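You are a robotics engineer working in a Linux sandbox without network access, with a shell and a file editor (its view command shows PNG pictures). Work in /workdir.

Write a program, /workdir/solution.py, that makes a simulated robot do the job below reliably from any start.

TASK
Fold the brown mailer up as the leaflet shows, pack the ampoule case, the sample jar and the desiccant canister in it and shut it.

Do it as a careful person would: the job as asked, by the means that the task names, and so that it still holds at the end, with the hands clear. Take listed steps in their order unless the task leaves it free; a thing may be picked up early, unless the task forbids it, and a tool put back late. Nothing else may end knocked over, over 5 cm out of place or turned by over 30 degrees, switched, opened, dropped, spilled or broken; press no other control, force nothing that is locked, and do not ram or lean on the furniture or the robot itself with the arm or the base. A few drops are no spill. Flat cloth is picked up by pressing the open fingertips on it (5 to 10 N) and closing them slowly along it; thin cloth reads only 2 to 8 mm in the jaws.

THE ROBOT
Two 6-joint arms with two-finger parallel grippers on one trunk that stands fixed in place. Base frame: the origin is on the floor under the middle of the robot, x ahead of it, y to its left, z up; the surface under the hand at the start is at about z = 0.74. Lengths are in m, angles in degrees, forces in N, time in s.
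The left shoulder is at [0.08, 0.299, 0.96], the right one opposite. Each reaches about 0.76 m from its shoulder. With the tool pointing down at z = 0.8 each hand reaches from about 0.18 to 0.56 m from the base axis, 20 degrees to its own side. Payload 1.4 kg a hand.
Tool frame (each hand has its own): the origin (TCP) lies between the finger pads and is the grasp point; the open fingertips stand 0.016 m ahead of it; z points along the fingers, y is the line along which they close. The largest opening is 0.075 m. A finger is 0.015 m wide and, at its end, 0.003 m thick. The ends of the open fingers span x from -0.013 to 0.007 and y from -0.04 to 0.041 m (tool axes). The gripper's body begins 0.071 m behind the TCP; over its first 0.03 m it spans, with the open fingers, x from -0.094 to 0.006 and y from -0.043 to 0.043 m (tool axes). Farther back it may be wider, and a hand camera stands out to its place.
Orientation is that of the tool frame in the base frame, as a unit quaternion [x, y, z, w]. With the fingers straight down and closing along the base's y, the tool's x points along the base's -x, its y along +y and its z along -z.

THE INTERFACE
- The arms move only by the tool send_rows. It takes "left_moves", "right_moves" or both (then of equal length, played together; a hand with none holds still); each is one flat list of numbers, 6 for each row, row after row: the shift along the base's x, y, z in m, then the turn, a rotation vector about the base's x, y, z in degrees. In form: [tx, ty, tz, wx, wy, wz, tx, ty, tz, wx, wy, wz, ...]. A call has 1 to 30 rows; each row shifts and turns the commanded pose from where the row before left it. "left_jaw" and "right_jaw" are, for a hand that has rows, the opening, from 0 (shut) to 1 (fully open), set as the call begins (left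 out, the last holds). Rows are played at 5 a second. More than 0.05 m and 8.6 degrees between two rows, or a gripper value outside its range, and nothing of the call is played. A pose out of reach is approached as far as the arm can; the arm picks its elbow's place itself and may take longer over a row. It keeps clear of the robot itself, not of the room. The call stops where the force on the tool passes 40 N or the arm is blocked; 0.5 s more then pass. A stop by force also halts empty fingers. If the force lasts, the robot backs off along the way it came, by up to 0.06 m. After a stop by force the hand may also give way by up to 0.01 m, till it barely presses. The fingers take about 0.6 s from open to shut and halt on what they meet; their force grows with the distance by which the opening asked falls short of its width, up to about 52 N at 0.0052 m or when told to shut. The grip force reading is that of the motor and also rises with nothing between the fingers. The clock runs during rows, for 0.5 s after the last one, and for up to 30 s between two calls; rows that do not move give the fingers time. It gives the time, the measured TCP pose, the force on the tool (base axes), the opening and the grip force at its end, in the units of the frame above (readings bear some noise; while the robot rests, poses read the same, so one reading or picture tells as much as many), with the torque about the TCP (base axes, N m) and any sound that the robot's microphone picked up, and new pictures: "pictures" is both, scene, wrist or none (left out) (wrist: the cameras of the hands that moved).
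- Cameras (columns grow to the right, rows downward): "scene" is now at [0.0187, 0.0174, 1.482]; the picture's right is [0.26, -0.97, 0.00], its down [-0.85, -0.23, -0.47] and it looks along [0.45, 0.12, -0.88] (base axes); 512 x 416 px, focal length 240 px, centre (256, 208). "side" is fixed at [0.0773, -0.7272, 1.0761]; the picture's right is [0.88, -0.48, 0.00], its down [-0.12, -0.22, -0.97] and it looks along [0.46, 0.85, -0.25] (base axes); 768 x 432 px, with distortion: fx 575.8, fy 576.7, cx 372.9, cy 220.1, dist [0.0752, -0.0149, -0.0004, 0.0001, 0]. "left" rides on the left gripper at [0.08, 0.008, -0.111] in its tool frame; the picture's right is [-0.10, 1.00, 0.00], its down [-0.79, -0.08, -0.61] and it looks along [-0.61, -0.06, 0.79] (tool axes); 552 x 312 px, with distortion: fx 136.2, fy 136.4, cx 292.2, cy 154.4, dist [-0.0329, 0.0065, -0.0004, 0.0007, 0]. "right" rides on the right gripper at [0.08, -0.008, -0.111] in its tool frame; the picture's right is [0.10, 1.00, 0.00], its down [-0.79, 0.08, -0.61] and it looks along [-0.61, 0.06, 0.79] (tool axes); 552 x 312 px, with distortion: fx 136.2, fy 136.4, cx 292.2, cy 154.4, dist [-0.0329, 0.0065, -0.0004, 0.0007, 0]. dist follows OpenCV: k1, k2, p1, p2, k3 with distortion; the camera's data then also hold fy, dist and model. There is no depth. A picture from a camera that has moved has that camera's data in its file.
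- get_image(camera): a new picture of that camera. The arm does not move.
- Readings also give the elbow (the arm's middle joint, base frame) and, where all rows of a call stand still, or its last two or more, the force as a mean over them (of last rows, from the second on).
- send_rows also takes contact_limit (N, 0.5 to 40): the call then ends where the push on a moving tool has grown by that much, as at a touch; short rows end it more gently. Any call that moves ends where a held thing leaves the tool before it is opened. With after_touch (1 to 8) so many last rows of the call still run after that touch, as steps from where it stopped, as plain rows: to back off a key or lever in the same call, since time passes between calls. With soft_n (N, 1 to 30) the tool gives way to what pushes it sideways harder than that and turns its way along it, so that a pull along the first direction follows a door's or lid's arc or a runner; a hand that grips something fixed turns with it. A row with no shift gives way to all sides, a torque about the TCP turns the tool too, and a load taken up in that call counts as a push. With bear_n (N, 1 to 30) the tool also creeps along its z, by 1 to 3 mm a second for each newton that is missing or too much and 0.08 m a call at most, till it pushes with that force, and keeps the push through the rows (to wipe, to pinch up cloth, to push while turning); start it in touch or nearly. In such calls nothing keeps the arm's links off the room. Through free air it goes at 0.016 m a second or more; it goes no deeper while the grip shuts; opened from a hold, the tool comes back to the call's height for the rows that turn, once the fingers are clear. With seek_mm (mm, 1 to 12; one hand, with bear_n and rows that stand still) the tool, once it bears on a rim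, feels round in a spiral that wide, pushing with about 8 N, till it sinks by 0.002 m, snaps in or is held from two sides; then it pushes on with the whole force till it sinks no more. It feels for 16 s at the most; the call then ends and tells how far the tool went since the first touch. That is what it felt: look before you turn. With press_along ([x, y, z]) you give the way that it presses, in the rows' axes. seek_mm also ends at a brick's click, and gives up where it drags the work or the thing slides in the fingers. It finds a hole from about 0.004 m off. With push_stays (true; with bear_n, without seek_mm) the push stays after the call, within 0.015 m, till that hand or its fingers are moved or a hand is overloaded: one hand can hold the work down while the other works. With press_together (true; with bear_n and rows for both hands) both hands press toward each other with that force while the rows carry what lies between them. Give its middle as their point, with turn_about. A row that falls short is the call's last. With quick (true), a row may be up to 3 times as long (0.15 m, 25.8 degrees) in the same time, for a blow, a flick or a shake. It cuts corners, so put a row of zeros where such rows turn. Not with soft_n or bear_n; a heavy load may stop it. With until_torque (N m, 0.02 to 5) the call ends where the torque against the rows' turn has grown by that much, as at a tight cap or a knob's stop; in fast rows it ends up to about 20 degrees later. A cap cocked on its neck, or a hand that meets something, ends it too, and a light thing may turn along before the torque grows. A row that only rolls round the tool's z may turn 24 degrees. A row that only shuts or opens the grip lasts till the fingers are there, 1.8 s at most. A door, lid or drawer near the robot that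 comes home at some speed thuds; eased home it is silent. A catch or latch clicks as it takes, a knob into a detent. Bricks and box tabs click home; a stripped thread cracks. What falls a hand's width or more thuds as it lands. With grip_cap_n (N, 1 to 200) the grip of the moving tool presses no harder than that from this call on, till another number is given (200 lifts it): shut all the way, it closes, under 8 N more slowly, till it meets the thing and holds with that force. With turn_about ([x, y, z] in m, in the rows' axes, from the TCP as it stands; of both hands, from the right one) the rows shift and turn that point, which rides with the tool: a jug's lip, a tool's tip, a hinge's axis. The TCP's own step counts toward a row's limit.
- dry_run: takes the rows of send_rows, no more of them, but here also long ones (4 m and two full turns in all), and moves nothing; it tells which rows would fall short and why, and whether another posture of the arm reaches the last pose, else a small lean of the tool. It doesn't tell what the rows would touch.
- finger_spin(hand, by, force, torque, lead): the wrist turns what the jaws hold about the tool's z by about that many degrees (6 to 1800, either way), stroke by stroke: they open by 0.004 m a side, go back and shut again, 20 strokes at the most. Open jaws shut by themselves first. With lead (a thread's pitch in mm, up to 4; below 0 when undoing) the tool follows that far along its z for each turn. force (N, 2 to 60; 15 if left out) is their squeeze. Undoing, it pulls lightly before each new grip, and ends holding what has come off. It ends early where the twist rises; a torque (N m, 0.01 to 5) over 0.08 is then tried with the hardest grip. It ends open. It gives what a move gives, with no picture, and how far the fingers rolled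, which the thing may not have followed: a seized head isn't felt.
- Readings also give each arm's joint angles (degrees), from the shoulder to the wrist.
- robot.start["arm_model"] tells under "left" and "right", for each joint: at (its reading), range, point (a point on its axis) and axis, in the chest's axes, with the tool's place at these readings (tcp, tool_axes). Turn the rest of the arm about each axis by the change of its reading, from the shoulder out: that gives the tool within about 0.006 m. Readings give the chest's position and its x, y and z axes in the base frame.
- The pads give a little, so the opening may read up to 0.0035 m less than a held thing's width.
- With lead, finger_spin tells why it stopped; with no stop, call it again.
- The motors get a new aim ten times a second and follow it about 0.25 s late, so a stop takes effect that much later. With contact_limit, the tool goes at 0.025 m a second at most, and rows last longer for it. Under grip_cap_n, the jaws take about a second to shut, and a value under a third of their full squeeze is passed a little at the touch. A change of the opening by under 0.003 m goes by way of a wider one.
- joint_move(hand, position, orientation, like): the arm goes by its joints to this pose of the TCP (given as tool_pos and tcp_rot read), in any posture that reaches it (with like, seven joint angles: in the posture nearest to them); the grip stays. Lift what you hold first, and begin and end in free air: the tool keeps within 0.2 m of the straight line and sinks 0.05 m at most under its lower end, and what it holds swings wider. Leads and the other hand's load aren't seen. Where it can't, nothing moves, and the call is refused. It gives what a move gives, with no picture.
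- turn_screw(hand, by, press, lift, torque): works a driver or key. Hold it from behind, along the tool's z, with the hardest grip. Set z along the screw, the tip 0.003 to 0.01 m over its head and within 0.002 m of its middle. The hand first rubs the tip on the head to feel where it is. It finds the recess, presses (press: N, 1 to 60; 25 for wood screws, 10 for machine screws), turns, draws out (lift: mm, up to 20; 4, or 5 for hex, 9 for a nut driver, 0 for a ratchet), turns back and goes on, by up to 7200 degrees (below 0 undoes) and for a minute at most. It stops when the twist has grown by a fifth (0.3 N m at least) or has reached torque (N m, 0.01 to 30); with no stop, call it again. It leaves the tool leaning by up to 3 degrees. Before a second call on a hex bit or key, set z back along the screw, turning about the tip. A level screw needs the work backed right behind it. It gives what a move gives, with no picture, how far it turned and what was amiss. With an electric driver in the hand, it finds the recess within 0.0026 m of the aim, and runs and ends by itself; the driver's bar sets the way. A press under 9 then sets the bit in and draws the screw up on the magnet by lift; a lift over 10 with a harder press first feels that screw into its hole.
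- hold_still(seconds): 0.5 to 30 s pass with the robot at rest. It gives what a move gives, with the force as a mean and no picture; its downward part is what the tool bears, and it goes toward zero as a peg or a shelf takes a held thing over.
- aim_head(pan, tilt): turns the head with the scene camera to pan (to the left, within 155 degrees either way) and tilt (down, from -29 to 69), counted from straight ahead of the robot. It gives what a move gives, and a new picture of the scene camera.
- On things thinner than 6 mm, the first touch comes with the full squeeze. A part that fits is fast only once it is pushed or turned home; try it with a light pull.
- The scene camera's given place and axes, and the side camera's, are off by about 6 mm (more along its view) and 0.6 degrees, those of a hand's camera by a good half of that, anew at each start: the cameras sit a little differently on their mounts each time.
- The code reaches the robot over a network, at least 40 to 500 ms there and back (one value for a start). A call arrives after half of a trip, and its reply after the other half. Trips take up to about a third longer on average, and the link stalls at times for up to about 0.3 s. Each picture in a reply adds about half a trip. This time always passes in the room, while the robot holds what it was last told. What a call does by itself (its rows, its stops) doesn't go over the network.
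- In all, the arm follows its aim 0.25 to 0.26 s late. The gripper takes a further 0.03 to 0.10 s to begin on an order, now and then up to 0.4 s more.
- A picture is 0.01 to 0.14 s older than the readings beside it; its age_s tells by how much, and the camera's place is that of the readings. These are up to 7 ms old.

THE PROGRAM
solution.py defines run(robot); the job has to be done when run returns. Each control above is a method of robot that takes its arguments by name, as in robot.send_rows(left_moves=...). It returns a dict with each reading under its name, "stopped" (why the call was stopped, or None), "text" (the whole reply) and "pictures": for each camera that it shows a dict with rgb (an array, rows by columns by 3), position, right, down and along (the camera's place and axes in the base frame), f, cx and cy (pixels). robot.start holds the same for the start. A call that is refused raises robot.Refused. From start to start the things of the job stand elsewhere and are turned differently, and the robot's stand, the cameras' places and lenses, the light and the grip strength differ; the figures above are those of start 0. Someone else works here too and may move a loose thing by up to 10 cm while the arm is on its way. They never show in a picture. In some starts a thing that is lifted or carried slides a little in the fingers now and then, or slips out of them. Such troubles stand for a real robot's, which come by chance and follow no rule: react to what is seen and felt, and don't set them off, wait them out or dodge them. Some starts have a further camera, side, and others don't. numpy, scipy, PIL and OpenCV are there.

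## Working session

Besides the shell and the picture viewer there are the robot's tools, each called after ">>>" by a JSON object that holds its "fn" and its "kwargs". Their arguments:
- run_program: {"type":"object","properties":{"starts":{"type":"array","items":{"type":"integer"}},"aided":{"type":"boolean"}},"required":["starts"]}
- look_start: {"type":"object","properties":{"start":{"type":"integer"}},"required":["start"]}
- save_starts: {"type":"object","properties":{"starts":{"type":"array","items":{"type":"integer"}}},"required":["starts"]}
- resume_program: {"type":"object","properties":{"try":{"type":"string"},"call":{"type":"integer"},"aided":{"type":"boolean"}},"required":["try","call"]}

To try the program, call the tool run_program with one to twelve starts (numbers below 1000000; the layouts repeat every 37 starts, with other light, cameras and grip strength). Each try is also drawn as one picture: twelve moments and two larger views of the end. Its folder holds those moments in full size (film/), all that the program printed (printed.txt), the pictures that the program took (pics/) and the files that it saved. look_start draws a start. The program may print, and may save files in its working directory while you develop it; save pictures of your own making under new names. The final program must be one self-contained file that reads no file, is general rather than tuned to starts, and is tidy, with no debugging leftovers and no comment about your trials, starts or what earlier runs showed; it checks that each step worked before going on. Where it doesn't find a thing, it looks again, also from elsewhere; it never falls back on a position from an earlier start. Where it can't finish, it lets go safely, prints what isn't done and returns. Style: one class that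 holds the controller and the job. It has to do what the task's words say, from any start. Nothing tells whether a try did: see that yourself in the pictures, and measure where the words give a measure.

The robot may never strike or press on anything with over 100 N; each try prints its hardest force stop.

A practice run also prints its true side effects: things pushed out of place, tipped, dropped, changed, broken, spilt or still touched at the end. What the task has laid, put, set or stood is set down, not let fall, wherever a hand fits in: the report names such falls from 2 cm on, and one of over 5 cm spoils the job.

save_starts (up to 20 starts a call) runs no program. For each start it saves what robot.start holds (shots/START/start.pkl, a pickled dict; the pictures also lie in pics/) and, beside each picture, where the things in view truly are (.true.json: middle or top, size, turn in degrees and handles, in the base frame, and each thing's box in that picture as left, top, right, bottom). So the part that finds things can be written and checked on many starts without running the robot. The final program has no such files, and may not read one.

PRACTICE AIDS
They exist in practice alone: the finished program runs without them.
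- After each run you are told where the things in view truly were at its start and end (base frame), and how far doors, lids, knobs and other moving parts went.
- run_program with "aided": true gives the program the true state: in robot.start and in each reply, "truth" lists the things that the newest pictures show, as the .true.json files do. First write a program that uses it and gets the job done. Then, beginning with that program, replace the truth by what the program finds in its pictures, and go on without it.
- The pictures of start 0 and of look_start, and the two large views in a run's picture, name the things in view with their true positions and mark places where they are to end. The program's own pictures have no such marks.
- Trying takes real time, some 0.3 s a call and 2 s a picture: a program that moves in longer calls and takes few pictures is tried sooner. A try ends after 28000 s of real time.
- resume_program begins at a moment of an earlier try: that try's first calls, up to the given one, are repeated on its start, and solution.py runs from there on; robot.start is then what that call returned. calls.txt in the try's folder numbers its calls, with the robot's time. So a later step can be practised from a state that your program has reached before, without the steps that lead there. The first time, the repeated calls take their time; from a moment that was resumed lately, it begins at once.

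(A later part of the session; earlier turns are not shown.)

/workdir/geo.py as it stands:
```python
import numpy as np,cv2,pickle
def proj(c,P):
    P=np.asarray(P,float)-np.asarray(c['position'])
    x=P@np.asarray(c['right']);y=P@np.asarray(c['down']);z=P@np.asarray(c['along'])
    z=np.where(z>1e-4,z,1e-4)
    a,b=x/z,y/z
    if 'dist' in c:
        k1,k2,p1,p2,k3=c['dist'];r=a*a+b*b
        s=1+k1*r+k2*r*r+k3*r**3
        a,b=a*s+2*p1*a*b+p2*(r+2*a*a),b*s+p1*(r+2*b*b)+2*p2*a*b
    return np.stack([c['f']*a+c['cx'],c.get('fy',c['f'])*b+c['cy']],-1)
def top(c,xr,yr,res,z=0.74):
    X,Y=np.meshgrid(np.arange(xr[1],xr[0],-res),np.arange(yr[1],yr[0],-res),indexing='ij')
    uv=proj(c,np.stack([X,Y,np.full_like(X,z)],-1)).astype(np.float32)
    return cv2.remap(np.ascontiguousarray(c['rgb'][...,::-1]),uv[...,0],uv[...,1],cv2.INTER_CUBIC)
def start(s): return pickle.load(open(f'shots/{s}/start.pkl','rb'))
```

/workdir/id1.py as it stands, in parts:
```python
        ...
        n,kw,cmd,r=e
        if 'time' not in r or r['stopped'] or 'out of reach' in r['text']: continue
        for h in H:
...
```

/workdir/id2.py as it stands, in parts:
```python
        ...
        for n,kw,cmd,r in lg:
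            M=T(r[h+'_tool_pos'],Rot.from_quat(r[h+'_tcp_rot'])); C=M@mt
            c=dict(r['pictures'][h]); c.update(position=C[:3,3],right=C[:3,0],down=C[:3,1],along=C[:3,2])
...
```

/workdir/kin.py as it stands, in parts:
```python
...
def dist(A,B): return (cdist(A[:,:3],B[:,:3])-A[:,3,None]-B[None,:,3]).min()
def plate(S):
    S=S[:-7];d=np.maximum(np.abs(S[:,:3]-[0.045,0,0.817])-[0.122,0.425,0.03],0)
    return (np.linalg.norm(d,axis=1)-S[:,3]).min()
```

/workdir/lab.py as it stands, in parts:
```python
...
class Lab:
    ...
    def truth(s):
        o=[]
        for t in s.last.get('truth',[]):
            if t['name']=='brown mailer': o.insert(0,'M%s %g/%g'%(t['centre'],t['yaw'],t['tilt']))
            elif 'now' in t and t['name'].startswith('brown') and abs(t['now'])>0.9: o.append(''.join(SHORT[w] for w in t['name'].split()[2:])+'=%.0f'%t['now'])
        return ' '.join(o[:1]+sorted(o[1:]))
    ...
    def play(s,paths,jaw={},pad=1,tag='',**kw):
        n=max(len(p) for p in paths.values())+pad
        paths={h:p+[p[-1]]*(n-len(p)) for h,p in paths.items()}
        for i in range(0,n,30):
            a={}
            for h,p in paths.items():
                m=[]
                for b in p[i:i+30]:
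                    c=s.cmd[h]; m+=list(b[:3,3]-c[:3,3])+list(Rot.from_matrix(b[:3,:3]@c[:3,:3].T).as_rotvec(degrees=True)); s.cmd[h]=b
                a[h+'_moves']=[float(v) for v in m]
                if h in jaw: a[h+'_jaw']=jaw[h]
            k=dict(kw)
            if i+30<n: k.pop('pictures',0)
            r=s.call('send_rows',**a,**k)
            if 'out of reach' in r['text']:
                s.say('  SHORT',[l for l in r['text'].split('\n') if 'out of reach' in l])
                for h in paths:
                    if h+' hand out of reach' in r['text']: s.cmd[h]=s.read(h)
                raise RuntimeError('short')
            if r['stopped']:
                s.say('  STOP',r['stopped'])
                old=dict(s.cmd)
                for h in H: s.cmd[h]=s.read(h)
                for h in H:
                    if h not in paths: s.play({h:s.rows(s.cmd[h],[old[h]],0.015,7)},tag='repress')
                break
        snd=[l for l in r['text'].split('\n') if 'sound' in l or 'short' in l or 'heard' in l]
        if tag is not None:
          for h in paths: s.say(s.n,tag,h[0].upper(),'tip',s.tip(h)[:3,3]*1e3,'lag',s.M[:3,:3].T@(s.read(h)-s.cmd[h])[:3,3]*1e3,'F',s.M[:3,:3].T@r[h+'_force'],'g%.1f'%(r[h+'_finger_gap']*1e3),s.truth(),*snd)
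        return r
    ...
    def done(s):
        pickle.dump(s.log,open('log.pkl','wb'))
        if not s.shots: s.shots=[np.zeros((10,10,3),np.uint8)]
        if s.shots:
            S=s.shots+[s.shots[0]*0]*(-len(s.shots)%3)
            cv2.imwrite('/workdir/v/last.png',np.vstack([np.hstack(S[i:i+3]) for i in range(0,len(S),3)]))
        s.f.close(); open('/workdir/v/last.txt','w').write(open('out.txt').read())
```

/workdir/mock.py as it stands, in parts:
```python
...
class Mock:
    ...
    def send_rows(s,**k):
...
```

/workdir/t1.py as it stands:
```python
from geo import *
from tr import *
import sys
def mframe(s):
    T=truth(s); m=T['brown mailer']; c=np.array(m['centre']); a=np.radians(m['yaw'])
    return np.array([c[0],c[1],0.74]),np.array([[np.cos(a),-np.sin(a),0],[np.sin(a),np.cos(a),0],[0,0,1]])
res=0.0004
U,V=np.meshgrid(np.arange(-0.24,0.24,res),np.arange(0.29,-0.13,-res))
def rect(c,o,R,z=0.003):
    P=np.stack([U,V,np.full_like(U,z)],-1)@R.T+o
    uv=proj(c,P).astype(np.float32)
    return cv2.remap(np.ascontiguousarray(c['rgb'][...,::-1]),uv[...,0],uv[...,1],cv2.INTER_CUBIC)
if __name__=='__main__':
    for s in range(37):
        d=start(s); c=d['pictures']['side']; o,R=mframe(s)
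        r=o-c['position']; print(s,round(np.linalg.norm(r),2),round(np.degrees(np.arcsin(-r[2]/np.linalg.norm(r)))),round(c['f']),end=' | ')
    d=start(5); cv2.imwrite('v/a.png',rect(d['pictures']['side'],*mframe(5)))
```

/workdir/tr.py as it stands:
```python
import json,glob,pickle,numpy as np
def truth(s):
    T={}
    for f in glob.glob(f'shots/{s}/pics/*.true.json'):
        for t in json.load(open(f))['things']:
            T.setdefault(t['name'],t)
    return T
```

View /workdir/v/a.png

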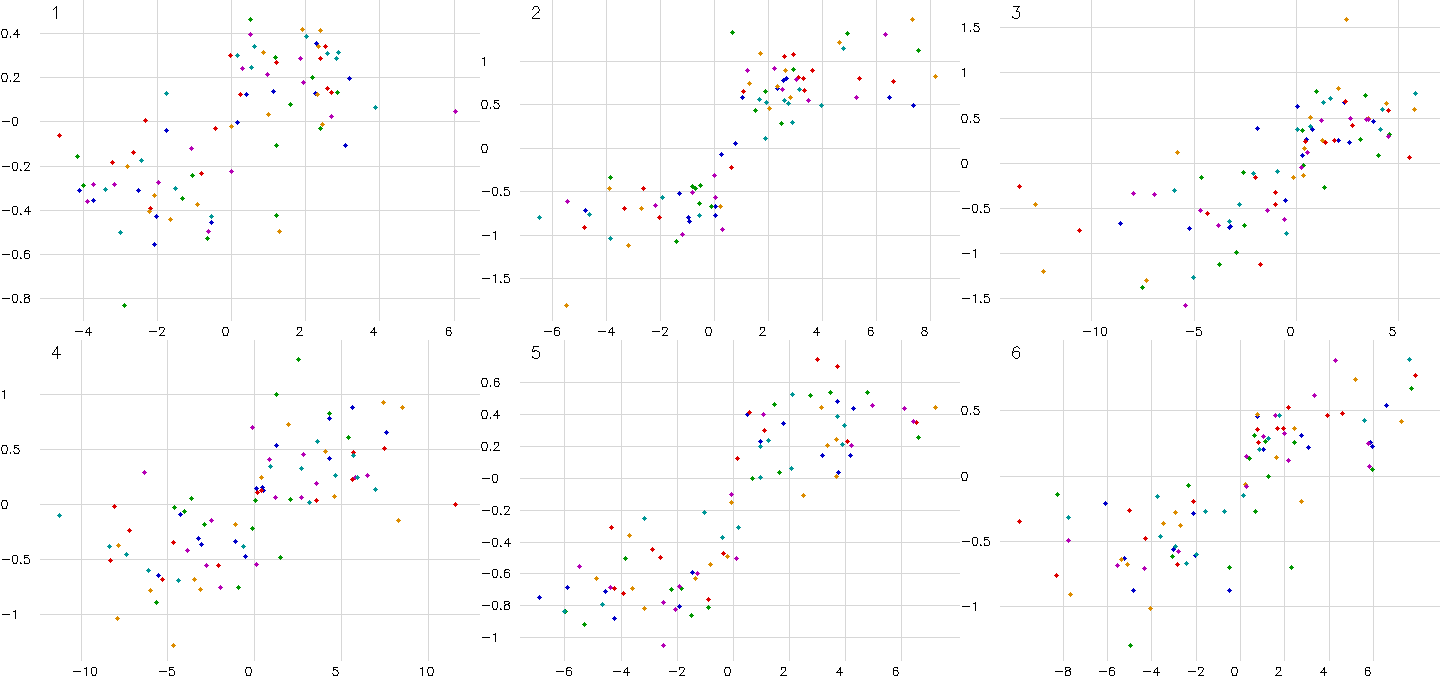

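```bash
cd /workdir && cat > core.py <<'EOF'
"""Fold a roll-end mailer, pack it and shut it.  Lengths are in mm, angles in degrees, forces in N."""
import cv2
import numpy as np
from scipy.ndimage import gaussian_filter, map_coordinates
from scipy.spatial.transform import Rotation

inv, norm = np.linalg.inv, np.linalg.norm

# ---------------------------------------------------------------- geometry


def rot(vector):
    return cv2.Rodrigues(np.radians(np.asarray(vector, float)))[0]


def rotvec(matrix):
    return Rotation.from_matrix(matrix[:3, :3]).as_rotvec(degrees=True)


def pose(position=(0, 0, 0), matrix=np.eye(3)):
    out = np.eye(4)
    out[:3, :3], out[:3, 3] = matrix, position
    return out


def nudge(six):
    return pose(six[:3], rot(six[3:]))


def about(point, vector):
    matrix = rot(vector)
    return pose(point - matrix @ point, matrix)


def apply(frame, points):
    return np.asarray(points, float) @ frame[:3, :3].T + frame[:3, 3]


def blend(a, b, t):
    return pose(a[:3, 3] + t * (b[:3, 3] - a[:3, 3]), rot(t * rotvec(b @ inv(a))) @ a[:3, :3])


def wrap(angle):
    return (angle + 180) % 360 - 180


def cosd(angle):
    return np.cos(np.radians(angle))


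def sind(angle):
    return np.sin(np.radians(angle))


def atand(y, x):
    return np.degrees(np.arctan2(y, x))


def attitude(heading, pitch=0, lean=0):
    """Hand whose camera looks along heading; pitch swings its tip ahead, lean swings it to the left."""
    return rot((0, 0, heading)) @ rot((lean, 0, 0)) @ rot((0, 180 - pitch, 0))


def project(picture, points):
    """Pixels of points given in the camera's frame."""
    depth = np.maximum(points[..., 2], 1e-3)
    a, b = points[..., 0] / depth, points[..., 1] / depth
    if 'dist' in picture:
        k1, k2, p1, p2, k3 = picture['dist']
        r = np.minimum(a * a + b * b, 8)
        s = 1 + r * (k1 + r * (k2 + r * k3))
        a, b = a * s + 2 * p1 * a * b + p2 * (r + 2 * a * a), b * s + p1 * (r + 2 * b * b) + 2 * p2 * a * b
    return np.stack([picture['f'] * a + picture['cx'], picture.get('fy', picture['f']) * b + picture['cy']], -1)


def sample(image, pixels, outside=np.nan):
    return map_coordinates(image, [pixels[..., 1], pixels[..., 0]], order=1, cval=outside)


# ---------------------------------------------------------------- the arms

HANDS = ('left', 'right')
SIDE = {'left': 1, 'right': -1}
TABLE = 740.0
TIP = pose((1, -0.7, 16))                                     # middle of the fingertips in the tool frame
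UPPER, FORE, FORE_BEND = 264.0, np.hypot(245, 60), atand(60, 245)
STIFFNESS = np.radians([80, 70, 80, 16, 16, 10]) * 1000       # N mm per degree
FRICTION = np.array([0.3, 0.72, 0.52, 0.48, 0.52, 0.45])      # degrees by which each joint trails
LOWEST, HIGHEST = np.array([-148, -88, 2, -88, 2, -118]), np.array([173, 118, 175, 88, 178, 118])
# A finger's outline as its camera sees it: height along the tool, thickness, slanted edge.
FINGER = np.array([[12, 6, 0, -6, -12, -20, -28, -36, -44],
                   [3.22, 4.19, 5.25, 6.31, 7.55, 10.74, 14.08, 17.43, 20.77],
                   [-7.28, -12.69, -17.86, -21.71, -25.56, -30.65, -35.86, -41.87, -47.39]]).T


def forward(hand, angles):
    """Tool pose, and a point on and the direction of each joint's axis."""
    s = SIDE[hand]
    points = np.array([[60, 300 * s, 920], [80, 300 * s, 960], [80, 300 * s, 1224], [325, 300 * s, 1284],
                       [399, 300 * s, 1284], [399, 300 * s, 1284]], float)
    axes = np.array([[0, 0, -s], [0, 1, 0], [0, 1, 0], [0, 1, 0], [0, 0, s], [-s, 0, 0]], float)
    frame = np.eye(4)
    for i, angle in enumerate(angles - np.array([0, 0, 90, 0, 90, 0])):
        step = about(points[i], axes[i] * angle)
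        points[i], axes[i] = apply(frame, points[i]), frame[:3, :3] @ axes[i]
        frame = frame @ step
    return frame @ pose((565.4, 300 * s, 1240), rot((0, 90, 0))), points, axes


def inverse(hand, tool):
    """Joint angles for a tool pose, and how much reach is left."""
    s, x, z = SIDE[hand], tool[:3, 0], tool[:3, 2]
    wrist = tool[:3, 3] - 166.4 * z - 44 * x - (60, 300 * s, 960)
    azimuth = atand(wrist[1], wrist[0])
    out, across = np.array([cosd(azimuth), sind(azimuth), 0]), np.array([-sind(azimuth), cosd(azimuth), 0])
    link = z - across * (z @ across)
    link /= norm(link)
    down = np.cross(across, link)
    r, h = (wrist - 74 * link) @ out - 20, (wrist - 74 * link)[2]
    span = min(np.hypot(r, h), UPPER + FORE - 1e-3)
    rise = atand(h, r) + np.degrees(np.arccos(np.clip((UPPER ** 2 + span ** 2 - FORE ** 2) / (2 * UPPER * span), -1, 1)))
    q2 = 90 - rise
    q3 = 90 + FORE_BEND - q2 - atand(h - UPPER * sind(rise), r - UPPER * cosd(rise))
    q4 = wrap(90 - atand(link[2], link @ out) - q2 - q3)
    q5 = 90 + s * np.degrees(np.arcsin(z @ across))
    q6 = -s * atand(np.cross(down, x) @ z, down @ x)
    return np.array([-s * azimuth, q2, q3, q4, q5, q6]), UPPER + FORE - np.hypot(r, h)


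# ---------------------------------------------------------------- the mailer
# Its frame: origin under the middle of the floor, u along its length, v toward the lid, z up.

CARD = 3.0


def make_panels():
    """name: (parent, point on its crease, crease direction, anticlockwise outline) in the flat blank."""
    def both(half):
        return half + [(-u, v) for u, v in half[::-1] if u]

    panels = {'floor': (None, None, None, both([(93.3, -54), (93.3, 54)])),
              'front': ('floor', (0, -54), (-1, 0), both([(0, -101.5), (7, -104.4), (10, -111.3), (90, -111.3), (90, -54)])),
              'back': ('floor', (0, 54), (1, 0), both([(90, 54), (90, 112.2)])),
              'lid': ('back', (0, 112.2), (1, 0), both([(82, 112.2), (82, 216.8)])),
              'tuck': ('lid', (0, 216.8), (1, 0), both([(77, 216.8), (77, 250), (72, 262.5), (59, 268)]))}
    ear = [(90, 56.5), (135, 57), (138, 60), (138, 94), (118, 108.5), (90, 109.5)]
    wing = [(82, 113), (96, 118), (110, 130), (121, 146), (130, 165), (130, 193), (82, 209)]
    inner = [(158, -51), (213.5, -48.5), (213.5, -38), (216.5, -36), (216.5, -20), (213.5, -18)]
    for hand, s in (('left', -1), ('right', 1)):
        for name, parent, outline in (
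                ('front ear', 'front', [(u, -v) for u, v in ear[:1] + ear[:0:-1]]), ('back ear', 'back', ear),
                ('wing', 'lid', wing), ('outer', 'floor', [(93.3, -56), (151.3, -54.5), (151.3, 54.5), (93.3, 56)]),
                ('rim', hand + ' outer', [(151.3, -51.5), (158, -51), (158, 51), (151.3, 51.5)]),
                ('inner', hand + ' rim', inner + [(u, -v) for u, v in inner[::-1]])):
            panels[hand + ' ' + name] = (parent, (s * outline[0][0], 0), (0, -s), [(s * u, v) for u, v in outline[::s]])
    return panels


PANELS = make_panels()
NAMES = list(PANELS)


def make_blank():
    """A map of which panel lies where, points along the panels' edges, and which creases carry which panel."""
    chart = np.full((800, 900), -1, np.int16)
    edges, carried = [], np.eye(len(NAMES), dtype=bool)
    for k, (parent, _, _, outline) in enumerate(PANELS.values()):
        outline = np.array(outline, float)
        cv2.fillPoly(chart, [np.round((outline + (225, 120)) * 2).astype(np.int32)], k)
        if parent:
            carried[k] |= carried[NAMES.index(parent)]
        for a, b in zip(outline, np.roll(outline, -1, 0)):
            length = norm(b - a)
            along = (b - a) / length
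            edges += [[k, *(a + t * along), along[1], -along[0]]
                      for t in np.linspace(2.5, length - 2.5, max(int(length / 5), 1)) if length > 6]
    return chart, np.array(edges), carried


CHART, EDGES, CARRIED = make_blank()


def panel_frames(box, angles):
    """Where each panel's part of the flat blank has gone."""
    frames = [box]
    for (parent, point, axis, _), angle in zip(list(PANELS.values())[1:], angles):
        frames.append(frames[NAMES.index(parent)] @ about(np.r_[point, CARD / 2], np.r_[axis, 0] * angle))
    return np.array(frames)


def first_hit(frames, eye, points):
    """For rays from the eye through points: where they first meet card, as a share of the way to the point."""
    best = np.full(len(points), np.inf)
    for k, frame in enumerate(inv(frames)):
        a, ray = apply(frame, eye), (points - eye) @ frame[:3, :3].T
        t = (CARD / 2 - a[2]) / np.where(abs(ray[:, 2]) < 1e-6, 1e-6, ray[:, 2])
        cell = np.clip(np.round((a[:2] + t[:, None] * ray[:, :2] + (225, 120)) * 2), 0, (899, 799)).astype(int)
        best = np.where((CHART[cell[:, 1], cell[:, 0]] == k) & (t > 0), np.minimum(best, t), best)
    return best


# ---------------------------------------------------------------- what is estimated
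# Per arm: joint offsets, base, tool and camera mount; the head camera; one picture's own error; the mailer.

ARM = {'left': slice(0, 24), 'right': slice(24, 48)}
HEAD, SHOT, BOX, CREASES = slice(48, 54), slice(54, 60), slice(60, 63), slice(63, 62 + len(NAMES))
ARM_MEAN = [0, 0.5, 0.8, 0, 0, 0] + [0, 0, 0, 0, -0.9, 0] + [0, 0, -2, 0, 0, 0] + [0] * 6
ARM_SPREAD = [0.4, 0.5, 0.5, 2, 1.6, 1.6] + [10, 3, 3, 0.4, 0.4, 0.4] + [1, 1, 1, 0.3, 0.3, 1] + [2.8] * 3 + [0.25] * 3
SHOT_SPREAD = [0.7] * 3 + [0.2] * 3


class Setback(Exception):
    """A step did not work."""


class Packer:
    def __init__(self, robot):
        self.robot, self.now = robot, robot.start
        self.x = np.r_[ARM_MEAN, ARM_MEAN, np.zeros(CREASES.stop - 48)]
        self.cov = np.diag(np.r_[ARM_SPREAD, ARM_SPREAD, [5] * 3, [0.5] * 3, SHOT_SPREAD, 8, 8, 2,
                                 [0.3] * (len(NAMES) - 1)] ** 2)
        self.mount = {h: inv(self.read(h)) @ self.stated(self.now['pictures'][h]) for h in HANDS}
        self.sent, self.aim, self.angles, self.slack = {}, {}, {}, {}
        for hand in HANDS:
            self.restart(hand)

    # ------------------------------------------------------------ readings and estimates

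    def read(self, hand):
        return pose(1000 * np.array(self.now[hand + '_tool_pos']),
                    Rotation.from_quat(self.now[hand + '_tcp_rot']).as_matrix())

    def gap(self, hand):
        return 1000 * self.now[hand + '_finger_gap']

    @staticmethod
    def stated(picture):
        axes = np.array([picture[k] for k in ('right', 'down', 'along')]).T
        return pose(1000 * np.array(picture['position']), Rotation.from_matrix(axes).as_matrix())

    def arm_errors(self, hand, x):
        e, base = x[ARM[hand]], np.array([60, 300 * SIDE[hand], 920])
        return e[:6], pose(e[6:9]) @ about(base, e[9:12]), nudge(e[12:18]), nudge(e[18:])

    def tool(self, hand, angles, x):
        offsets, base, tool, _ = self.arm_errors(hand, x)
        return base @ forward(hand, angles + offsets)[0] @ tool

    def tip(self, hand):
        """Where the fingertips really are."""
        return self.tool(hand, inverse(hand, self.read(hand))[0], self.x) @ TIP

    def motor_angles(self, hand, tip):
        offsets, base, tool, _ = self.arm_errors(hand, self.x)
        angles, reach = inverse(hand, inv(base) @ tip @ inv(tool @ TIP))
        return angles - offsets, reach

    def box(self, x=None):
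        px, py, yaw = (self.x if x is None else x)[BOX]
        return pose((px, py, TABLE), rot((0, 0, yaw)))

    def crease(self, name):
        return self.x[CREASES.start + NAMES.index(name) - 1]

    def assume(self, part, mean, spread):
        """Forget what was known of a part of the estimate and start it anew."""
        if isinstance(part, str):
            part = slice(CREASES.start + NAMES.index(part) - 1, CREASES.start + NAMES.index(part))
        self.x[part] = mean
        self.cov[part, :] = self.cov[:, part] = 0
        self.cov[part, part] = np.diag(np.broadcast_to(np.square(spread), self.x[part].shape))

    def loosen(self, shift, turn):
        """The mailer may have moved by about so much."""
        self.cov[BOX, BOX] += np.diag([shift, shift, turn]) ** 2

    # ------------------------------------------------------------ seeing

    def shoot(self, camera):
        """A picture, with the joint readings that go with it."""
        picture = self.now['pictures'].get(camera) or self.robot.get_image(camera=camera)['pictures'][camera]
        rgb = picture['rgb'].astype(np.float32)
        return dict(picture, name=camera, brown=gaussian_filter(rgb[..., 0] - rgb[..., 1], 0.6),
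                    light=gaussian_filter(rgb.mean(2), 0.6),
                    angles=inverse(camera, self.read(camera))[0] if camera in HANDS else None)

    def camera(self, picture, x=None):
        x, name = self.x if x is None else x, picture['name']
        if name not in HANDS:
            return self.stated(picture) @ nudge(x[HEAD]) @ nudge(x[SHOT])
        return (self.tool(name, picture['angles'], x) @ TIP @ nudge(x[SHOT]) @ inv(TIP)
                @ self.mount[name] @ nudge(x[ARM[name]][18:]))

    def twists(self, frame_of, x, parts):
        """How a frame moves with each number of the estimate."""
        out, back = np.zeros((6, len(x))), inv(frame_of(x))
        for i in np.r_[parts]:
            step = frame_of(x + 0.01 * np.eye(len(x))[i]) @ back
            out[:, i] = 100 * np.r_[step[:3, 3], step[2, 1], step[0, 2], step[1, 0]]
        return out

    @staticmethod
    def edge_motion(picture, camera, points, along, outward):
        """Pixels of edge points, the edge's normals there, and how a twist moves them along these."""
        back = inv(camera)
        pixels, *moved = [project(picture, apply(back, points + 0.1 * d)) for d in (0, along, outward, *np.eye(3))]
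        tangent, out, *shifts = 10 * (np.array(moved) - pixels)
        normal = tangent[:, ::-1] * (1, -1) / (norm(tangent, axis=1)[:, None] + 1e-9)
        normal *= np.sign((normal * out).sum(1))[:, None]
        gain = (np.array(shifts) * normal).sum(2).T
        return pixels, normal, gain, np.c_[gain, np.cross(points, gain)]

    def card_edges(self, picture, x):
        """The mailer's outline as the picture should show it."""
        camera, frames = self.camera(picture, x), panel_frames(self.box(x), x[CREASES])
        eye, panel = camera[:3, 3], EDGES[:, 0].astype(int)
        u, v, up, origin = frames[panel][:, :3].transpose(2, 0, 1)
        middle = origin + EDGES[:, 1:2] * u + EDGES[:, 2:3] * v + CARD / 2 * up
        outward = EDGES[:, 3:4] * u + EDGES[:, 4:5] * v
        hidden_cut = ((eye - middle) * outward).sum(1) < 0
        points = middle + up * (CARD / 2 * hidden_cut * np.sign(((eye - middle) * up).sum(1)))[:, None]
        pixels, normal, gain, motion = self.edge_motion(picture, camera, points, np.cross(up, outward), outward)
        pixel = gain / ((gain * gain).sum(1)[:, None] + 1e-9)
        seen = (apply(inv(camera), points)[:, 2] > 30) & np.isfinite(sample(picture['light'], pixels))
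        keep = np.flatnonzero(seen)
        behind, beside, within = (first_hit(frames, eye, middle[keep] + k * pixel[keep]) for k in (1.5, 4, -2))
        keep = keep[np.isinf(behind) & np.isinf(beside) & np.isfinite(within)]
        parts = (ARM[picture['name']] if picture['name'] in HANDS else HEAD, SHOT)
        twists = self.twists(self.box, x, BOX) - self.twists(lambda y: self.camera(picture, y), x, parts)
        jacobian = motion[keep] @ twists
        for k, (_, point, axis, _) in enumerate(list(PANELS.values())[1:], 1):
            spin = np.radians(frames[k][:3, :2] @ axis)
            twist = np.r_[np.cross(apply(frames[k], (*point, CARD / 2)), spin), spin]
            jacobian[:, CREASES.start + k - 1] = motion[keep] @ twist * CARRIED[panel[keep], k]
        return pixels[keep], normal[keep], jacobian, panel[keep]

    def finger_edges(self, picture, x):
        """The open fingers' outline as their own camera should show it."""
        hand, half = picture['name'], self.gap(picture['name']) / 2
        z, thick, slant = FINGER.T
        lines = []
        for s in (1, -1):
            for line, out in ((np.c_[6 + 0 * z, s * (half + thick), z], s), (np.c_[slant, s * half + 0 * z, z], -s)):
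                lines += [(p, line[-1] - line[0], (0, out, 0)) for p in line]
            lines += [((5, s * (half + 0.8), 16), (0, 1, 0), (0, 0, 1))] * 4
        points, along, outward = np.array(lines, float).transpose(1, 0, 2)

        def mount(y):
            return self.mount[hand] @ nudge(y[ARM[hand]][18:])

        pixels, normal, _, motion = self.edge_motion(picture, mount(x), points + (0, -0.7, 0), along, outward)
        return pixels, normal, -motion @ self.twists(mount, x, np.r_[ARM[hand]][18:]), np.zeros(len(pixels), int)

    @staticmethod
    def edge_offsets(image, light, pixels, normal, reach):
        """How far out along each normal the image falls most steeply; nan where no edge shows."""
        steps = np.arange(-reach.max() - 1.5, reach.max() + 1.51, 0.25)
        line = pixels[:, None] + steps[None, :, None] * normal[:, None]
        profile, steps = sample(image, line), steps[6:-6]
        fall = np.nan_to_num(profile[:, :-12] - profile[:, 12:])
        if light is not None:
            shade = sample(light, line, 0)
            fall[np.minimum(shade[:, :-12], shade[:, 12:]) < 0.4 * np.nanmedian(shade[:, 0])] = 0
        best = (fall * np.exp(-0.5 * (steps / reach[:, None]) ** 2) * (abs(steps) <= reach[:, None])).argmax(1)
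        peak = fall[np.arange(len(best)), best]
        weight = np.clip(fall - 0.6 * peak[:, None], 0, None) * (abs(np.arange(len(steps)) - best[:, None]) < 8)
        return np.where(peak > 12, (weight * steps).sum(1) / (weight.sum(1) + 1e-9), np.nan)

    def fit(self, picture, edges, image, light=None, noise=1.0):
        """Refine the estimate until the edges lie where the picture has them; gives their last offsets."""
        self.assume(SHOT, 0, SHOT_SPREAD)
        prior, x = inv(self.cov), self.x.copy()
        for share in (1, 0.7, 0.45, 0.3, 0.15, 0.05):
            pixels, normal, jacobian, panel = edges(picture, x)
            if len(pixels) < 10:
                return np.zeros(0), np.zeros(0, int)
            spread = np.sqrt(((jacobian @ self.cov) * jacobian).sum(1))
            reach = np.clip(2 + 2.5 * share * np.minimum(spread, 10), 2.5, None)
            offsets = self.edge_offsets(image, light, pixels, normal, reach)
            found = np.isfinite(offsets)
            a, b, scale = jacobian[found], offsets[found], reach[found] / 4
            step = np.zeros(len(x))
            for width in (3, 2, 1, 1, 1):
                weight = 1 / (1 + ((b - a @ step) / (width * scale)) ** 2) / noise ** 2
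                information = prior + a.T @ (a * weight[:, None])
                step = np.linalg.solve(information, a.T @ (weight * b) - prior @ (x - self.x))
            x += step
        self.x, self.cov = x, inv(information)
        self.cov = (self.cov + self.cov.T) / 2
        return offsets - jacobian @ step, panel

    def fit_card(self, picture):
        return self.fit(picture, self.card_edges, picture['brown'], picture['light'])

    def fit_fingers(self, picture):
        return self.fit(picture, self.finger_edges, -picture['light'], noise=0.5)

    # ------------------------------------------------------------ moving

    def restart(self, hand):
        """Take the hand's present place as the one it was sent to."""
        self.sent[hand] = self.read(hand)
        self.aim[hand] = (self.tip(hand), np.zeros(3))
        self.angles[hand], self.slack[hand] = inverse(hand, self.sent[hand])[0], np.zeros(6)

    def at(self, point, matrix, force=(0, 0, 0)):
        """A waypoint given in the mailer's frame: fingertips there, pushing with that force."""
        box = self.box()
        return box @ pose(point, matrix), box[:3, :3] @ force

    def command(self, hand, tip, force):
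        """The pose to send so that the soft, sticky joints bring the fingertips there and push with that force."""
        angles = self.motor_angles(hand, tip)[0]
        _, points, axes = forward(hand, angles)
        angles = angles + np.cross(axes, tip[:3, 3] - points) @ force / STIFFNESS
        self.slack[hand] = np.clip(self.slack[hand] + 3 * (angles - self.angles[hand]), -FRICTION, FRICTION)
        self.angles[hand] = angles
        return forward(hand, angles + self.slack[hand])[0]

    def route(self, hand, waypoints, step):
        """The waypoints with enough others between them for one row each."""
        path, (a, pull) = [], self.aim[hand]
        for b, push in waypoints:
            count = int(max(norm(b[:3, 3] - a[:3, 3]) / step, norm(rotvec(b @ inv(a))) / 6.5, norm(push - pull) / 5) + 0.99)
            path += [(blend(a, b, t), pull + t * (push - pull)) for t in np.linspace(0, 1, max(count, 1) + 1)[1:]]
            a, pull = b, push
        return path

    def move(self, paths, step=35, jaws=None, rest=0, **options):
        """Take one or both hands through their waypoints; gives why they stopped early, or None."""
        routes = {hand: self.route(hand, waypoints, step) for hand, waypoints in paths.items()}
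        count, rows = max(map(len, routes.values())), []
        for i in range(count + rest):
            goals = {}
            for hand, route in routes.items():
                self.aim[hand] = route[min(i, len(route) - 1)]
                goals[hand] = self.command(hand, *self.aim[hand])
            parts = 1 + int(max(max(norm((goal - self.sent[h])[:3, 3]) / 49, norm(rotvec(goal @ inv(self.sent[h]))) / 8.5)
                                for h, goal in goals.items()))
            rows += parts * [{h: np.r_[(goal - self.sent[h])[:3, 3] / 1000, rotvec(goal @ inv(self.sent[h]))] / parts
                              for h, goal in goals.items()}]
            self.sent.update(goals)
        pictures = options.pop('pictures', None)
        for i in range(0, len(rows), 30):
            call = {h + '_moves': [float(v) for row in rows[i:i + 30] for v in row[h]] for h in paths}
            call.update({h + '_jaw': gap / 75 for h, gap in (jaws or {}).items()}, **options)
            if pictures and i + 30 >= len(rows):
                call['pictures'] = pictures
            self.now = self.robot.send_rows(**call)
            if self.now['stopped'] or 'out of reach' in self.now['text']:
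                reason, idle = self.now['stopped'] or 'out of reach', [h for h in HANDS if h not in paths]
                holding = {h: [self.aim[h]] for h in idle if self.now['stopped'] and self.aim[h][1].any()}
                for hand in HANDS if self.now['stopped'] else paths:
                    self.restart(hand)
                if holding:
                    self.move(holding)
                return reason
        return None
EOF
cat > dev.py <<'EOF'
import pickle,numpy as np,cv2,traceback,copy
from core import *
import core
np.set_printoptions(precision=1,suppress=True,linewidth=220)
TN={'front wall':'front','back wall':'back','lid':'lid','tuck flap':'tuck'}
for h in HANDS: TN.update({h+' front ear':h+' front ear',h+' back ear':h+' back ear',h+' lid wing':h+' wing',h+' outer wall':h+' outer',h+' wall top':h+' rim',h+' inner wall':h+' inner'})
def short(n): w=n.split(); return n if len(w)==1 else w[0][0].upper()+(''.join(a[0] for a in w[1:]) if len(w)>2 else w[1][:3])
def truth_of(r):
    A={};B=None
    for t in r.get('truth',[]):
        if t['name']=='brown mailer': B=np.array([t['centre'][0]*1e3,t['centre'][1]*1e3,t['yaw'],t['tilt']])
        elif 'now' in t and t['name'][13:] in TN: A[TN[t['name'][13:]]]=t['now']
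    return B,A
def overlay(P,pic,k=2,edges=True):
    im=cv2.resize(np.ascontiguousarray(pic['rgb'][...,::-1]),None,fx=k,fy=k,interpolation=cv2.INTER_CUBIC)
    if edges:
        for p in P.card_edges(pic,P.x)[0]: cv2.circle(im,tuple(np.round((p+0.5)*k-0.5).astype(int).tolist()),1,(255,0,255),-1)
    return im
class Tap:
    """logs every call"""
    def __init__(s,r,n=0): s.r=r; s.start=r.start; s.log=[]; s.n=n; s.Refused=getattr(r,'Refused',Exception); s.truth=r.start
    def __getattr__(s,name):
        def f(**k):
            r=getattr(s.r,name)(**k); s.log.append((name,k,r)); s.n+=name!='dry_run'
            if r.get('truth'): s.truth=r
            return r
        return f
class Dev(Packer):
    def __init__(s,robot,state=None):
        super().__init__(Tap(robot)); s.mock=getattr(robot,'mock',None) is True; s.f=open('out.txt','w'); s.shots=[]; s.data=[]; s.true={}
        if state:
            d=pickle.load(open(state,'rb')); s.robot.n=d.pop('n'); d.pop('last'); s.__dict__.update(d)
    def save(s,name):
        if s.mock: return
        d={k:v for k,v in s.__dict__.items() if k not in('robot','now','f','shots','data','mock')}
        pickle.dump(dict(d,n=s.robot.n,last={k:v for k,v in s.now.items() if k!='pictures'}),open('/workdir/st/%s.pkl'%name,'wb')); s.say('SAVED',name,'call',s.robot.n)
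    def say(s,*a): print(*a,file=s.f,flush=True)
    def tr(s):
        B,A=truth_of(s.robot.truth); s.true.update(A)
        return ('' if B is None else 'M%d,%d,%d/%d '%tuple(B))+' '.join('%s=%.0f'%(short(k),v) for k,v in sorted(A.items()) if abs(v)>0.9)
    def cheat(s,box=False,angles=True):
        B,A=truth_of(s.robot.truth); s.true.update(A)
        if box and B is not None: s.assume(BOX,B[:3],[1,1,.5])
        if angles:
            for k,v in s.true.items(): s.assume(k,v,0.5 if k in A else 5)
    def move(s,paths,step=35,jaws=None,rest=0,tag=None,**o):
        why=super().move(paths,step,jaws,rest,**o)
        if tag or why:
            for h in paths:
                B=inv(s.box()); t=(B@s.tip(h))[:3,3]; snd=[l for l in s.now['text'].split('\n') if any(w in l for w in('sound','heard','short','reach','meet'))]
                s.say(s.robot.n,tag,h[0].upper(),t,'e',t-(B@paths[h][-1][0])[:3,3],'F',B[:3,:3]@s.now[h+'_force'],'g%.1f'%s.gap(h),s.tr(),why or '',*snd)
        return why
    def go(s,h,pts,step=35,jaw=None,**o): return s.move({h:[s.at(*p) for p in pts]},step,None if jaw is None else {h:jaw},**o)
    def both(s,l,r,step=35,jaws=None,**o): return s.move({'left':[s.at(*p) for p in l],'right':[s.at(*p) for p in r]},step,jaws,**o)
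    def see(s,*cams,show=False,fingers=False,cheat=True):
        if s.mock: return
        for c in cams:
            p=s.shoot(c)
            if cheat: s.cheat()
            s.data.append(dict(pic={k:v for k,v in p.items() if k not in('brown','light')},x=s.x.copy(),cov=s.cov.copy(),mount=s.mount,true=dict(s.true),B=truth_of(s.robot.truth)[0],n=s.robot.n))
            if fingers and c in HANDS: s.fit_fingers(p)
            r,_=s.fit_card(p); s.say('  see',c,len(r),(abs(np.nan_to_num(r,nan=9))<1).sum(),s.x[BOX])
            if show: s.add(overlay(s,p,2)[:560,150:959] if c in HANDS else overlay(s,p))
    def add(s,im):
        im=cv2.resize(im,(520,360),interpolation=cv2.INTER_AREA if im.shape[0]>360 else cv2.INTER_CUBIC); cv2.putText(im,str(s.robot.n),(4,18),0,0.6,(0,0,255),2); s.shots.append(im)
    def snap(s,cam='side',at=(0,0,30),half=(130,90)):
        if s.mock: return
        c=s.robot.get_image(camera=cam)['pictures'][cam]; im=np.ascontiguousarray(c['rgb'][...,::-1])
        if cam in HANDS: return s.add(im[:250,110:470])
        u,v=project(c,apply(inv(s.stated(c))@s.box(),at)); s.add(cv2.getRectSubPix(im,(2*half[0],2*half[1]),(float(u),float(v))))
    def done(s):
        pickle.dump(s.robot.log,open('log.pkl','wb')); pickle.dump(s.data,open('data.pkl','wb'))
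        S=s.shots or [np.zeros((10,10,3),np.uint8)]; S=S+[S[0]*0]*(-len(S)%3); im=np.vstack([np.hstack(S[i:i+3]) for i in range(0,len(S),3)])
        cv2.imwrite('/workdir/v/last.png',im); cv2.imwrite('shots.png',im)
        s.f.close(); open('/workdir/v/last.txt','w').write(open('out.txt').read())
def low(p,R,g,F=(0,0,0)):
    y=R[:,1]*np.sign(R[2,1]); return (np.array(p)+y*g/2,R,F)
EOF
mkdir -p st; cat > t7.py <<'EOF'
from dev import *
from geo import start
from t1 import mframe
import time
cal=pickle.load(open('cal.pkl','rb'))
ims=[]
for st in(8,36,21):
    class R: pass
    R.start=start(st); P=Packer(R); o,Rm=mframe(st); P.x[BOX]=[o[0]*1e3+5,o[1]*1e3-6,atand(Rm[1,0],Rm[0,0])+1.5]
    t=time.time(); r,_=P.fit_card(P.shoot('scene')); print(st,'scene',len(r),np.nanmedian(abs(r)).round(2),P.x[BOX],o*1e3,time.time()-t)
    lg=pickle.load(open(f'runs/014_start{st}/log.pkl','rb')); E=[]
    for i,(n,kw,cmd,r) in enumerate(lg):
        P.now=r; e=[]
        for h in HANDS:
            p=P.shoot(h); P.fit_fingers(p); t0=P.tip(h); B0=P.box(); rr,_=P.fit_card(p)
            t1=P.tool(h,p['angles'],P.x)@TIP@nudge(P.x[SHOT]); e.append((inv(B0)@t0-inv(P.box())@t1)[:3,3])
            if i==0: ims.append(overlay(P,p,1))
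        E.append(np.ravel(e))
    E=np.array(E); print(E[:4].tolist().__repr__()[:0],E[:4],'later rms',np.sqrt((E[4:]**2).mean(0)),P.x[BOX]); print(P.x[:24]);print(P.x[24:48])
cv2.imwrite('v/a.png',np.vstack([np.hstack(ims[0::2]),np.hstack(ims[1::2])]))
EOF
time python t7.py
```

```text
8 scene 285 0.16 [405.8   3.6 -83.7] [404.  10. 740.] 0.28417134284973145
 [[-9.7 -4.8 -1.7 -0.  -6.2  0.1]
 [ 2.3  1.2  1.6 -0.9 -0.4  0.7]
 [-0.1 -0.4 -0.  -1.8  1.3  2.3]
 [-0.7 -0.7 -1.5 -0.2  0.2  0.4]] later rms [0.7 0.8 0.5 0.8 0.6 0.3] [404.    7.5 -84.3]
[-0.3  0.4  0.9 -1.4 -1.6  2.1  1.2 -1.5  0.9  0.4 -0.8  0.3  1.1  0.1 -3.  -0.2  0.2 -0.9  3.7  0.7 -3.9  0.1 -0.   0.3]
[-0.   0.7  0.9 -0.5 -0.   1.1  3.7  0.1 -0.5 -0.2 -1.1 -0.   1.2  0.5 -2.6  0.2  0.   0.1  1.4  2.6  8.4  0.1  0.4 -0.1]
36 scene 291 0.19 [ 415.5   97.5 -179.2] [416.  98. 740.] 0.269939661026001
 [[ 6.1 -3.7  2.5  7.7 -4.9  1.9]
 [-1.9  1.2 -0.5  0.5  2.2  0.3]
 [ 0.5  1.3 -1.4  0.9 -2.1  2.5]
 [ 2.3  0.3 -0.6 -0.4 -0.4  0.6]] later rms [0.8 0.6 0.4 0.8 1.1 0.9] [ 414.    94.4 -179.5]
[-0.1  0.5  0.7 -3.  -1.5  0.8 -7.   0.9  0.1 -0.  -0.7  0.1  0.4  0.2 -2.3 -0.1 -0.  -0.4  3.6  0.9  3.4 -0.  -0.2 -0.1]
[-0.   1.   0.6  2.4  0.5 -1.4 12.9 -0.3 -2.4  0.3 -0.9 -0.   0.5 -0.1 -1.5  0.3 -0.2 -0.4 -0.2  2.8  1.1 -0.3  0.5  0.1]
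21 scene 287 0.16 [445.8 -69.7  -0.6] [446. -65. 740.] 0.3576231002807617
 [[-5.4  5.2  5.5 -5.9 -2.2  2.5]
 [-0.1  0.4 -0.7  0.7 -0.8  0.7]
 [ 1.1  0.8 -1.   0.9 -0.3  0.3]
 [ 1.2  0.9  1.1  0.1 -0.8 -0.5]] later rms [1.  0.8 0.5 0.6 0.8 0.3] [444.8 -63.2  -0.4]
[ 0.2  0.4  1.  -0.6  1.5 -0.4  2.9 -1.5 -0.1  0.  -0.7 -0.2  0.7  0.5 -2.  -0.   0.  -0.2  0.5 -5.9 -6.5  0.1 -0.2  0.4]
[-0.   0.3  0.9 -1.5 -0.9  2.   0.5 -0.2 -0.6  0.1 -0.6 -0.   0.4  0.5 -2.8  0.2 -0.1  0.4 -1.2  3.4  0.8 -0.   0.5 -0.2]
real	0m36.764s
user	1m5.136s
sys	0m0.270s
```

View /workdir/v/a.png

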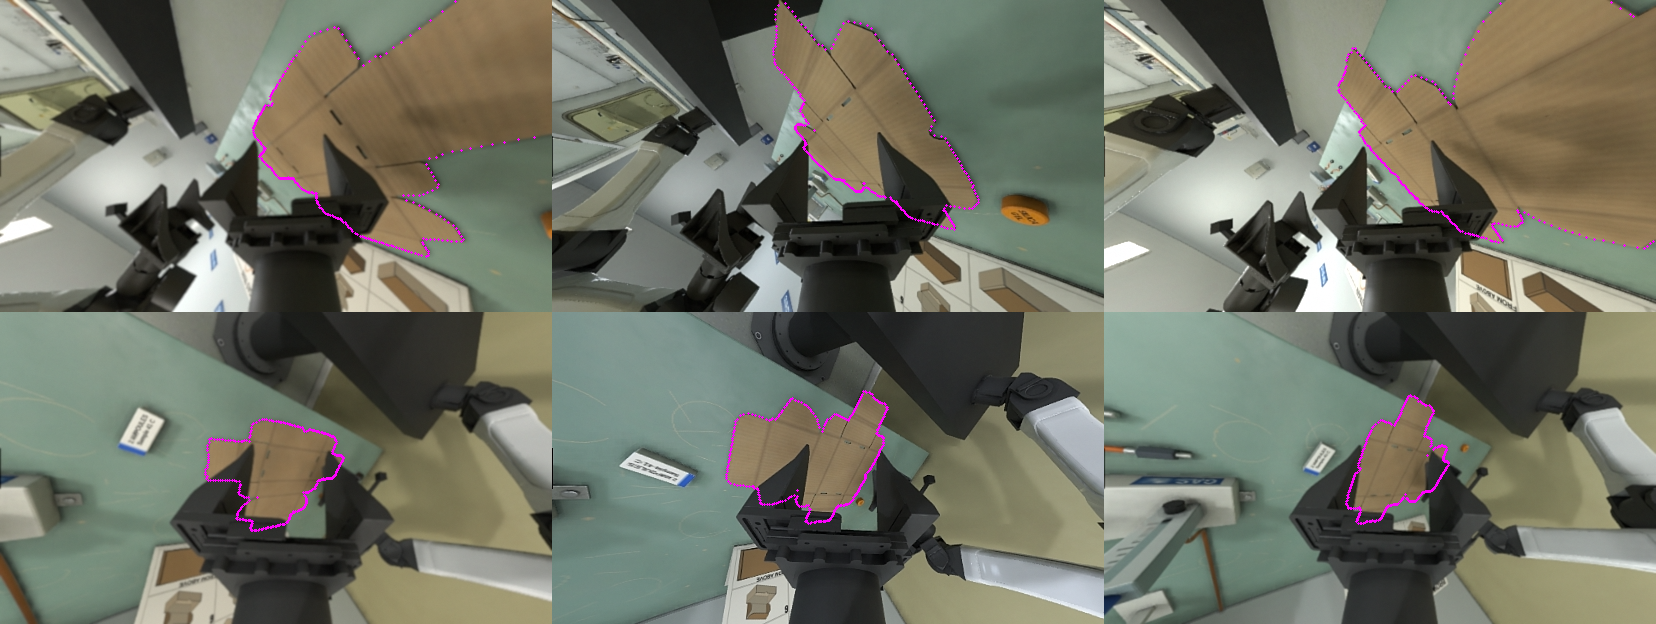

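```bash
cd /workdir && sed -i 's/+ \[2.8\] \* 3 + \[0.25\] \* 3/+ [2.5, 2.5, 5] + [0.25] * 3/' core.py
cat > mock.py <<'EOF'
import sys,pickle,numpy as np,kin,core
from dev import *
from geo import start
from tr import truth
def clear(S,frames):
    o={}
    for k,(n,v) in enumerate(PANELS.items()):
        Q=apply(inv(frames[k]),S[:,:3]); P=np.array(v[3],float); E=np.roll(P,-1,0)-P
        d=Q[:,None,:2]-P; t=np.clip((d*E).sum(2)/(E*E).sum(1),0,1); e=norm(d-t[...,None]*E,axis=2).min(1)
        c=np.clip(np.round((Q[:,:2]+(225,120))*2),0,(899,799)).astype(int); e[CHART[c[:,1],c[:,0]]==k]=0
        o[short(n)]=(np.hypot(e,Q[:,2]-1.5)-1.5-S[:,3]).min()
    return o
def body(h,tip,gap):
    M=tip@inv(TIP); M=M.copy(); M[:3,3]/=1e3; S,q,m=kin.body(h,M,gap/1e3); return S,q,m
class Rob:
    mock=True
    def __init__(s,st): s.start=st
    def __getattr__(s,n): return lambda **k:s.start
class Mock:
    t=0; card=False
    def move(s,paths,step=35,jaws=None,rest=0,tag=None,**o):
        s.g=getattr(s,'g',None) or {h:Packer.gap(s,h) for h in HANDS}; s.g.update(jaws or {}); w={}
        R={h:s.route(h,p,step) for h,p in paths.items()}; n=max(map(len,R.values())); s.t+=0.2*(n+rest)+0.8
        def lo(k,v): w[k]=min(w.get(k,1e9),v)
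        for i in range(n):
            for h in R: s.aim[h]=R[h][min(i,len(R[h])-1)]
            B={h:body(h,s.aim[h][0],s.g[h]) for h in HANDS}; lo('arms',kin.dist(B['left'][0],B['right'][0])*1e3)
            for h in R:
                S,q,m=B[h]; qc,mc=inverse(h,s.command(h,*s.aim[h])); lo(h[0]+'reach',min(m*1e3,mc)); lo(h[0]+'lim',np.minimum(qc-LOWEST,HIGHEST-qc).min()+12); lo(h[0]+'plate',kin.plate(S)*1e3)
                S=S*1e3; far=norm(S[:,:3]-s.aim[h][0][:3,3],axis=1)>75; lo(h[0]+'table',(S[far,2]-S[far,3]-740).min()+10)
                if s.card:
                    for k,v in clear(S,panel_frames(s.box(),s.x[CREASES])).items():
                        if v<4: lo(h[0]+':'+k,v)
        t=' '.join('%s=%.0f'%kv for kv in w.items() if kv[1]<(45 if kv[0]=='arms' else 20))
        if t: print(tag,t)
    def tip(s,h): return s.aim[h][0] if h in s.aim else Packer.tip(s,h)
if __name__=='__main__':
    import exp
    if exp.STATE: st=pickle.load(open(exp.STATE,'rb'))['last']; st['pictures']=start(0)['pictures']
    else: st=start(int(sys.argv[1])); st['truth']=list(truth(int(sys.argv[1])).values())
    class MD(Mock,getattr(exp,'Exp',Dev)): pass
    P=MD(Rob(st),exp.STATE); exp.main(P); print('time',round(P.t))
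EOF
cat > solution.py <<'EOF'
import sys; sys.path.insert(0,'/workdir')
import traceback
import dev,exp
def run(robot):
    P=getattr(exp,'Exp',dev.Dev)(robot,exp.STATE)
    try: exp.main(P)
    except Exception: P.say(traceback.format_exc())
    P.done()
EOF
cat > exp.py <<'EOF'
from dev import *
STATE=None
U=30
A=lambda lean,pitch=0,head=0:attitude(180+head,pitch,lean)
def main(P):
    P.cheat(box=True); P.see('scene')
    for l,r in((((U,-110,130),A(-10)),((U,120,130),A(10))),(((-20,-60,60),A(-45,10,-20)),((-20,230,60),A(45,10,20))),(((U,-119,50),A(-20)),((U,18,50),A(35)))):
        P.both([l],[r],pictures='wrist',tag='cal'); P.see('left','right',fingers=True)
    Rl=A(-20); Rr=A(35); g=12
    P.both([low((U,-118,12),Rl,g)],[((U,18,12),Rr),((U,18,4.5),Rr)],step=15,jaws=dict(left=g,right=0),tag='near')
    P.go('right',[((U,18,4.5),Rr,(0,0,-18))],tag='press')
    P.save('a0')
    P.go('left',[low((U,-118,1),Rl,g,(0,0,-1.5))],step=6,tag='down')
    P.go('left',[low((U,-111,1),Rl,g,(0,1,-1.5))],step=4,tag='in')
    P.go('left',[low((U,-111,1),Rl,g,(0,9,-1))],tag='push')
    def arc(a,f=9,t=2): return low((U,-54-57*cosd(a),1+57*sind(a)),Rl,g,(0,f*cosd(a)+t*sind(a),-f*sind(a)+t*cosd(a)))
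    P.go('left',[arc(a) for a in(4,10)],tag='lift')
    P.go('left',[arc(a) for a in(20,30)],tag='lift')
    P.go('left',[arc(a) for a in(40,50)],tag='lift')
    P.snap('left')
    P.go('left',[arc(50,0,0),((U,-130,40),Rl)],tag='off',pictures='wrist')
    P.see('left',show=True); P.snap('scene',half=(80,55))
    P.save('a1')
EOF
python mock.py 36
```

```text
time 18
```

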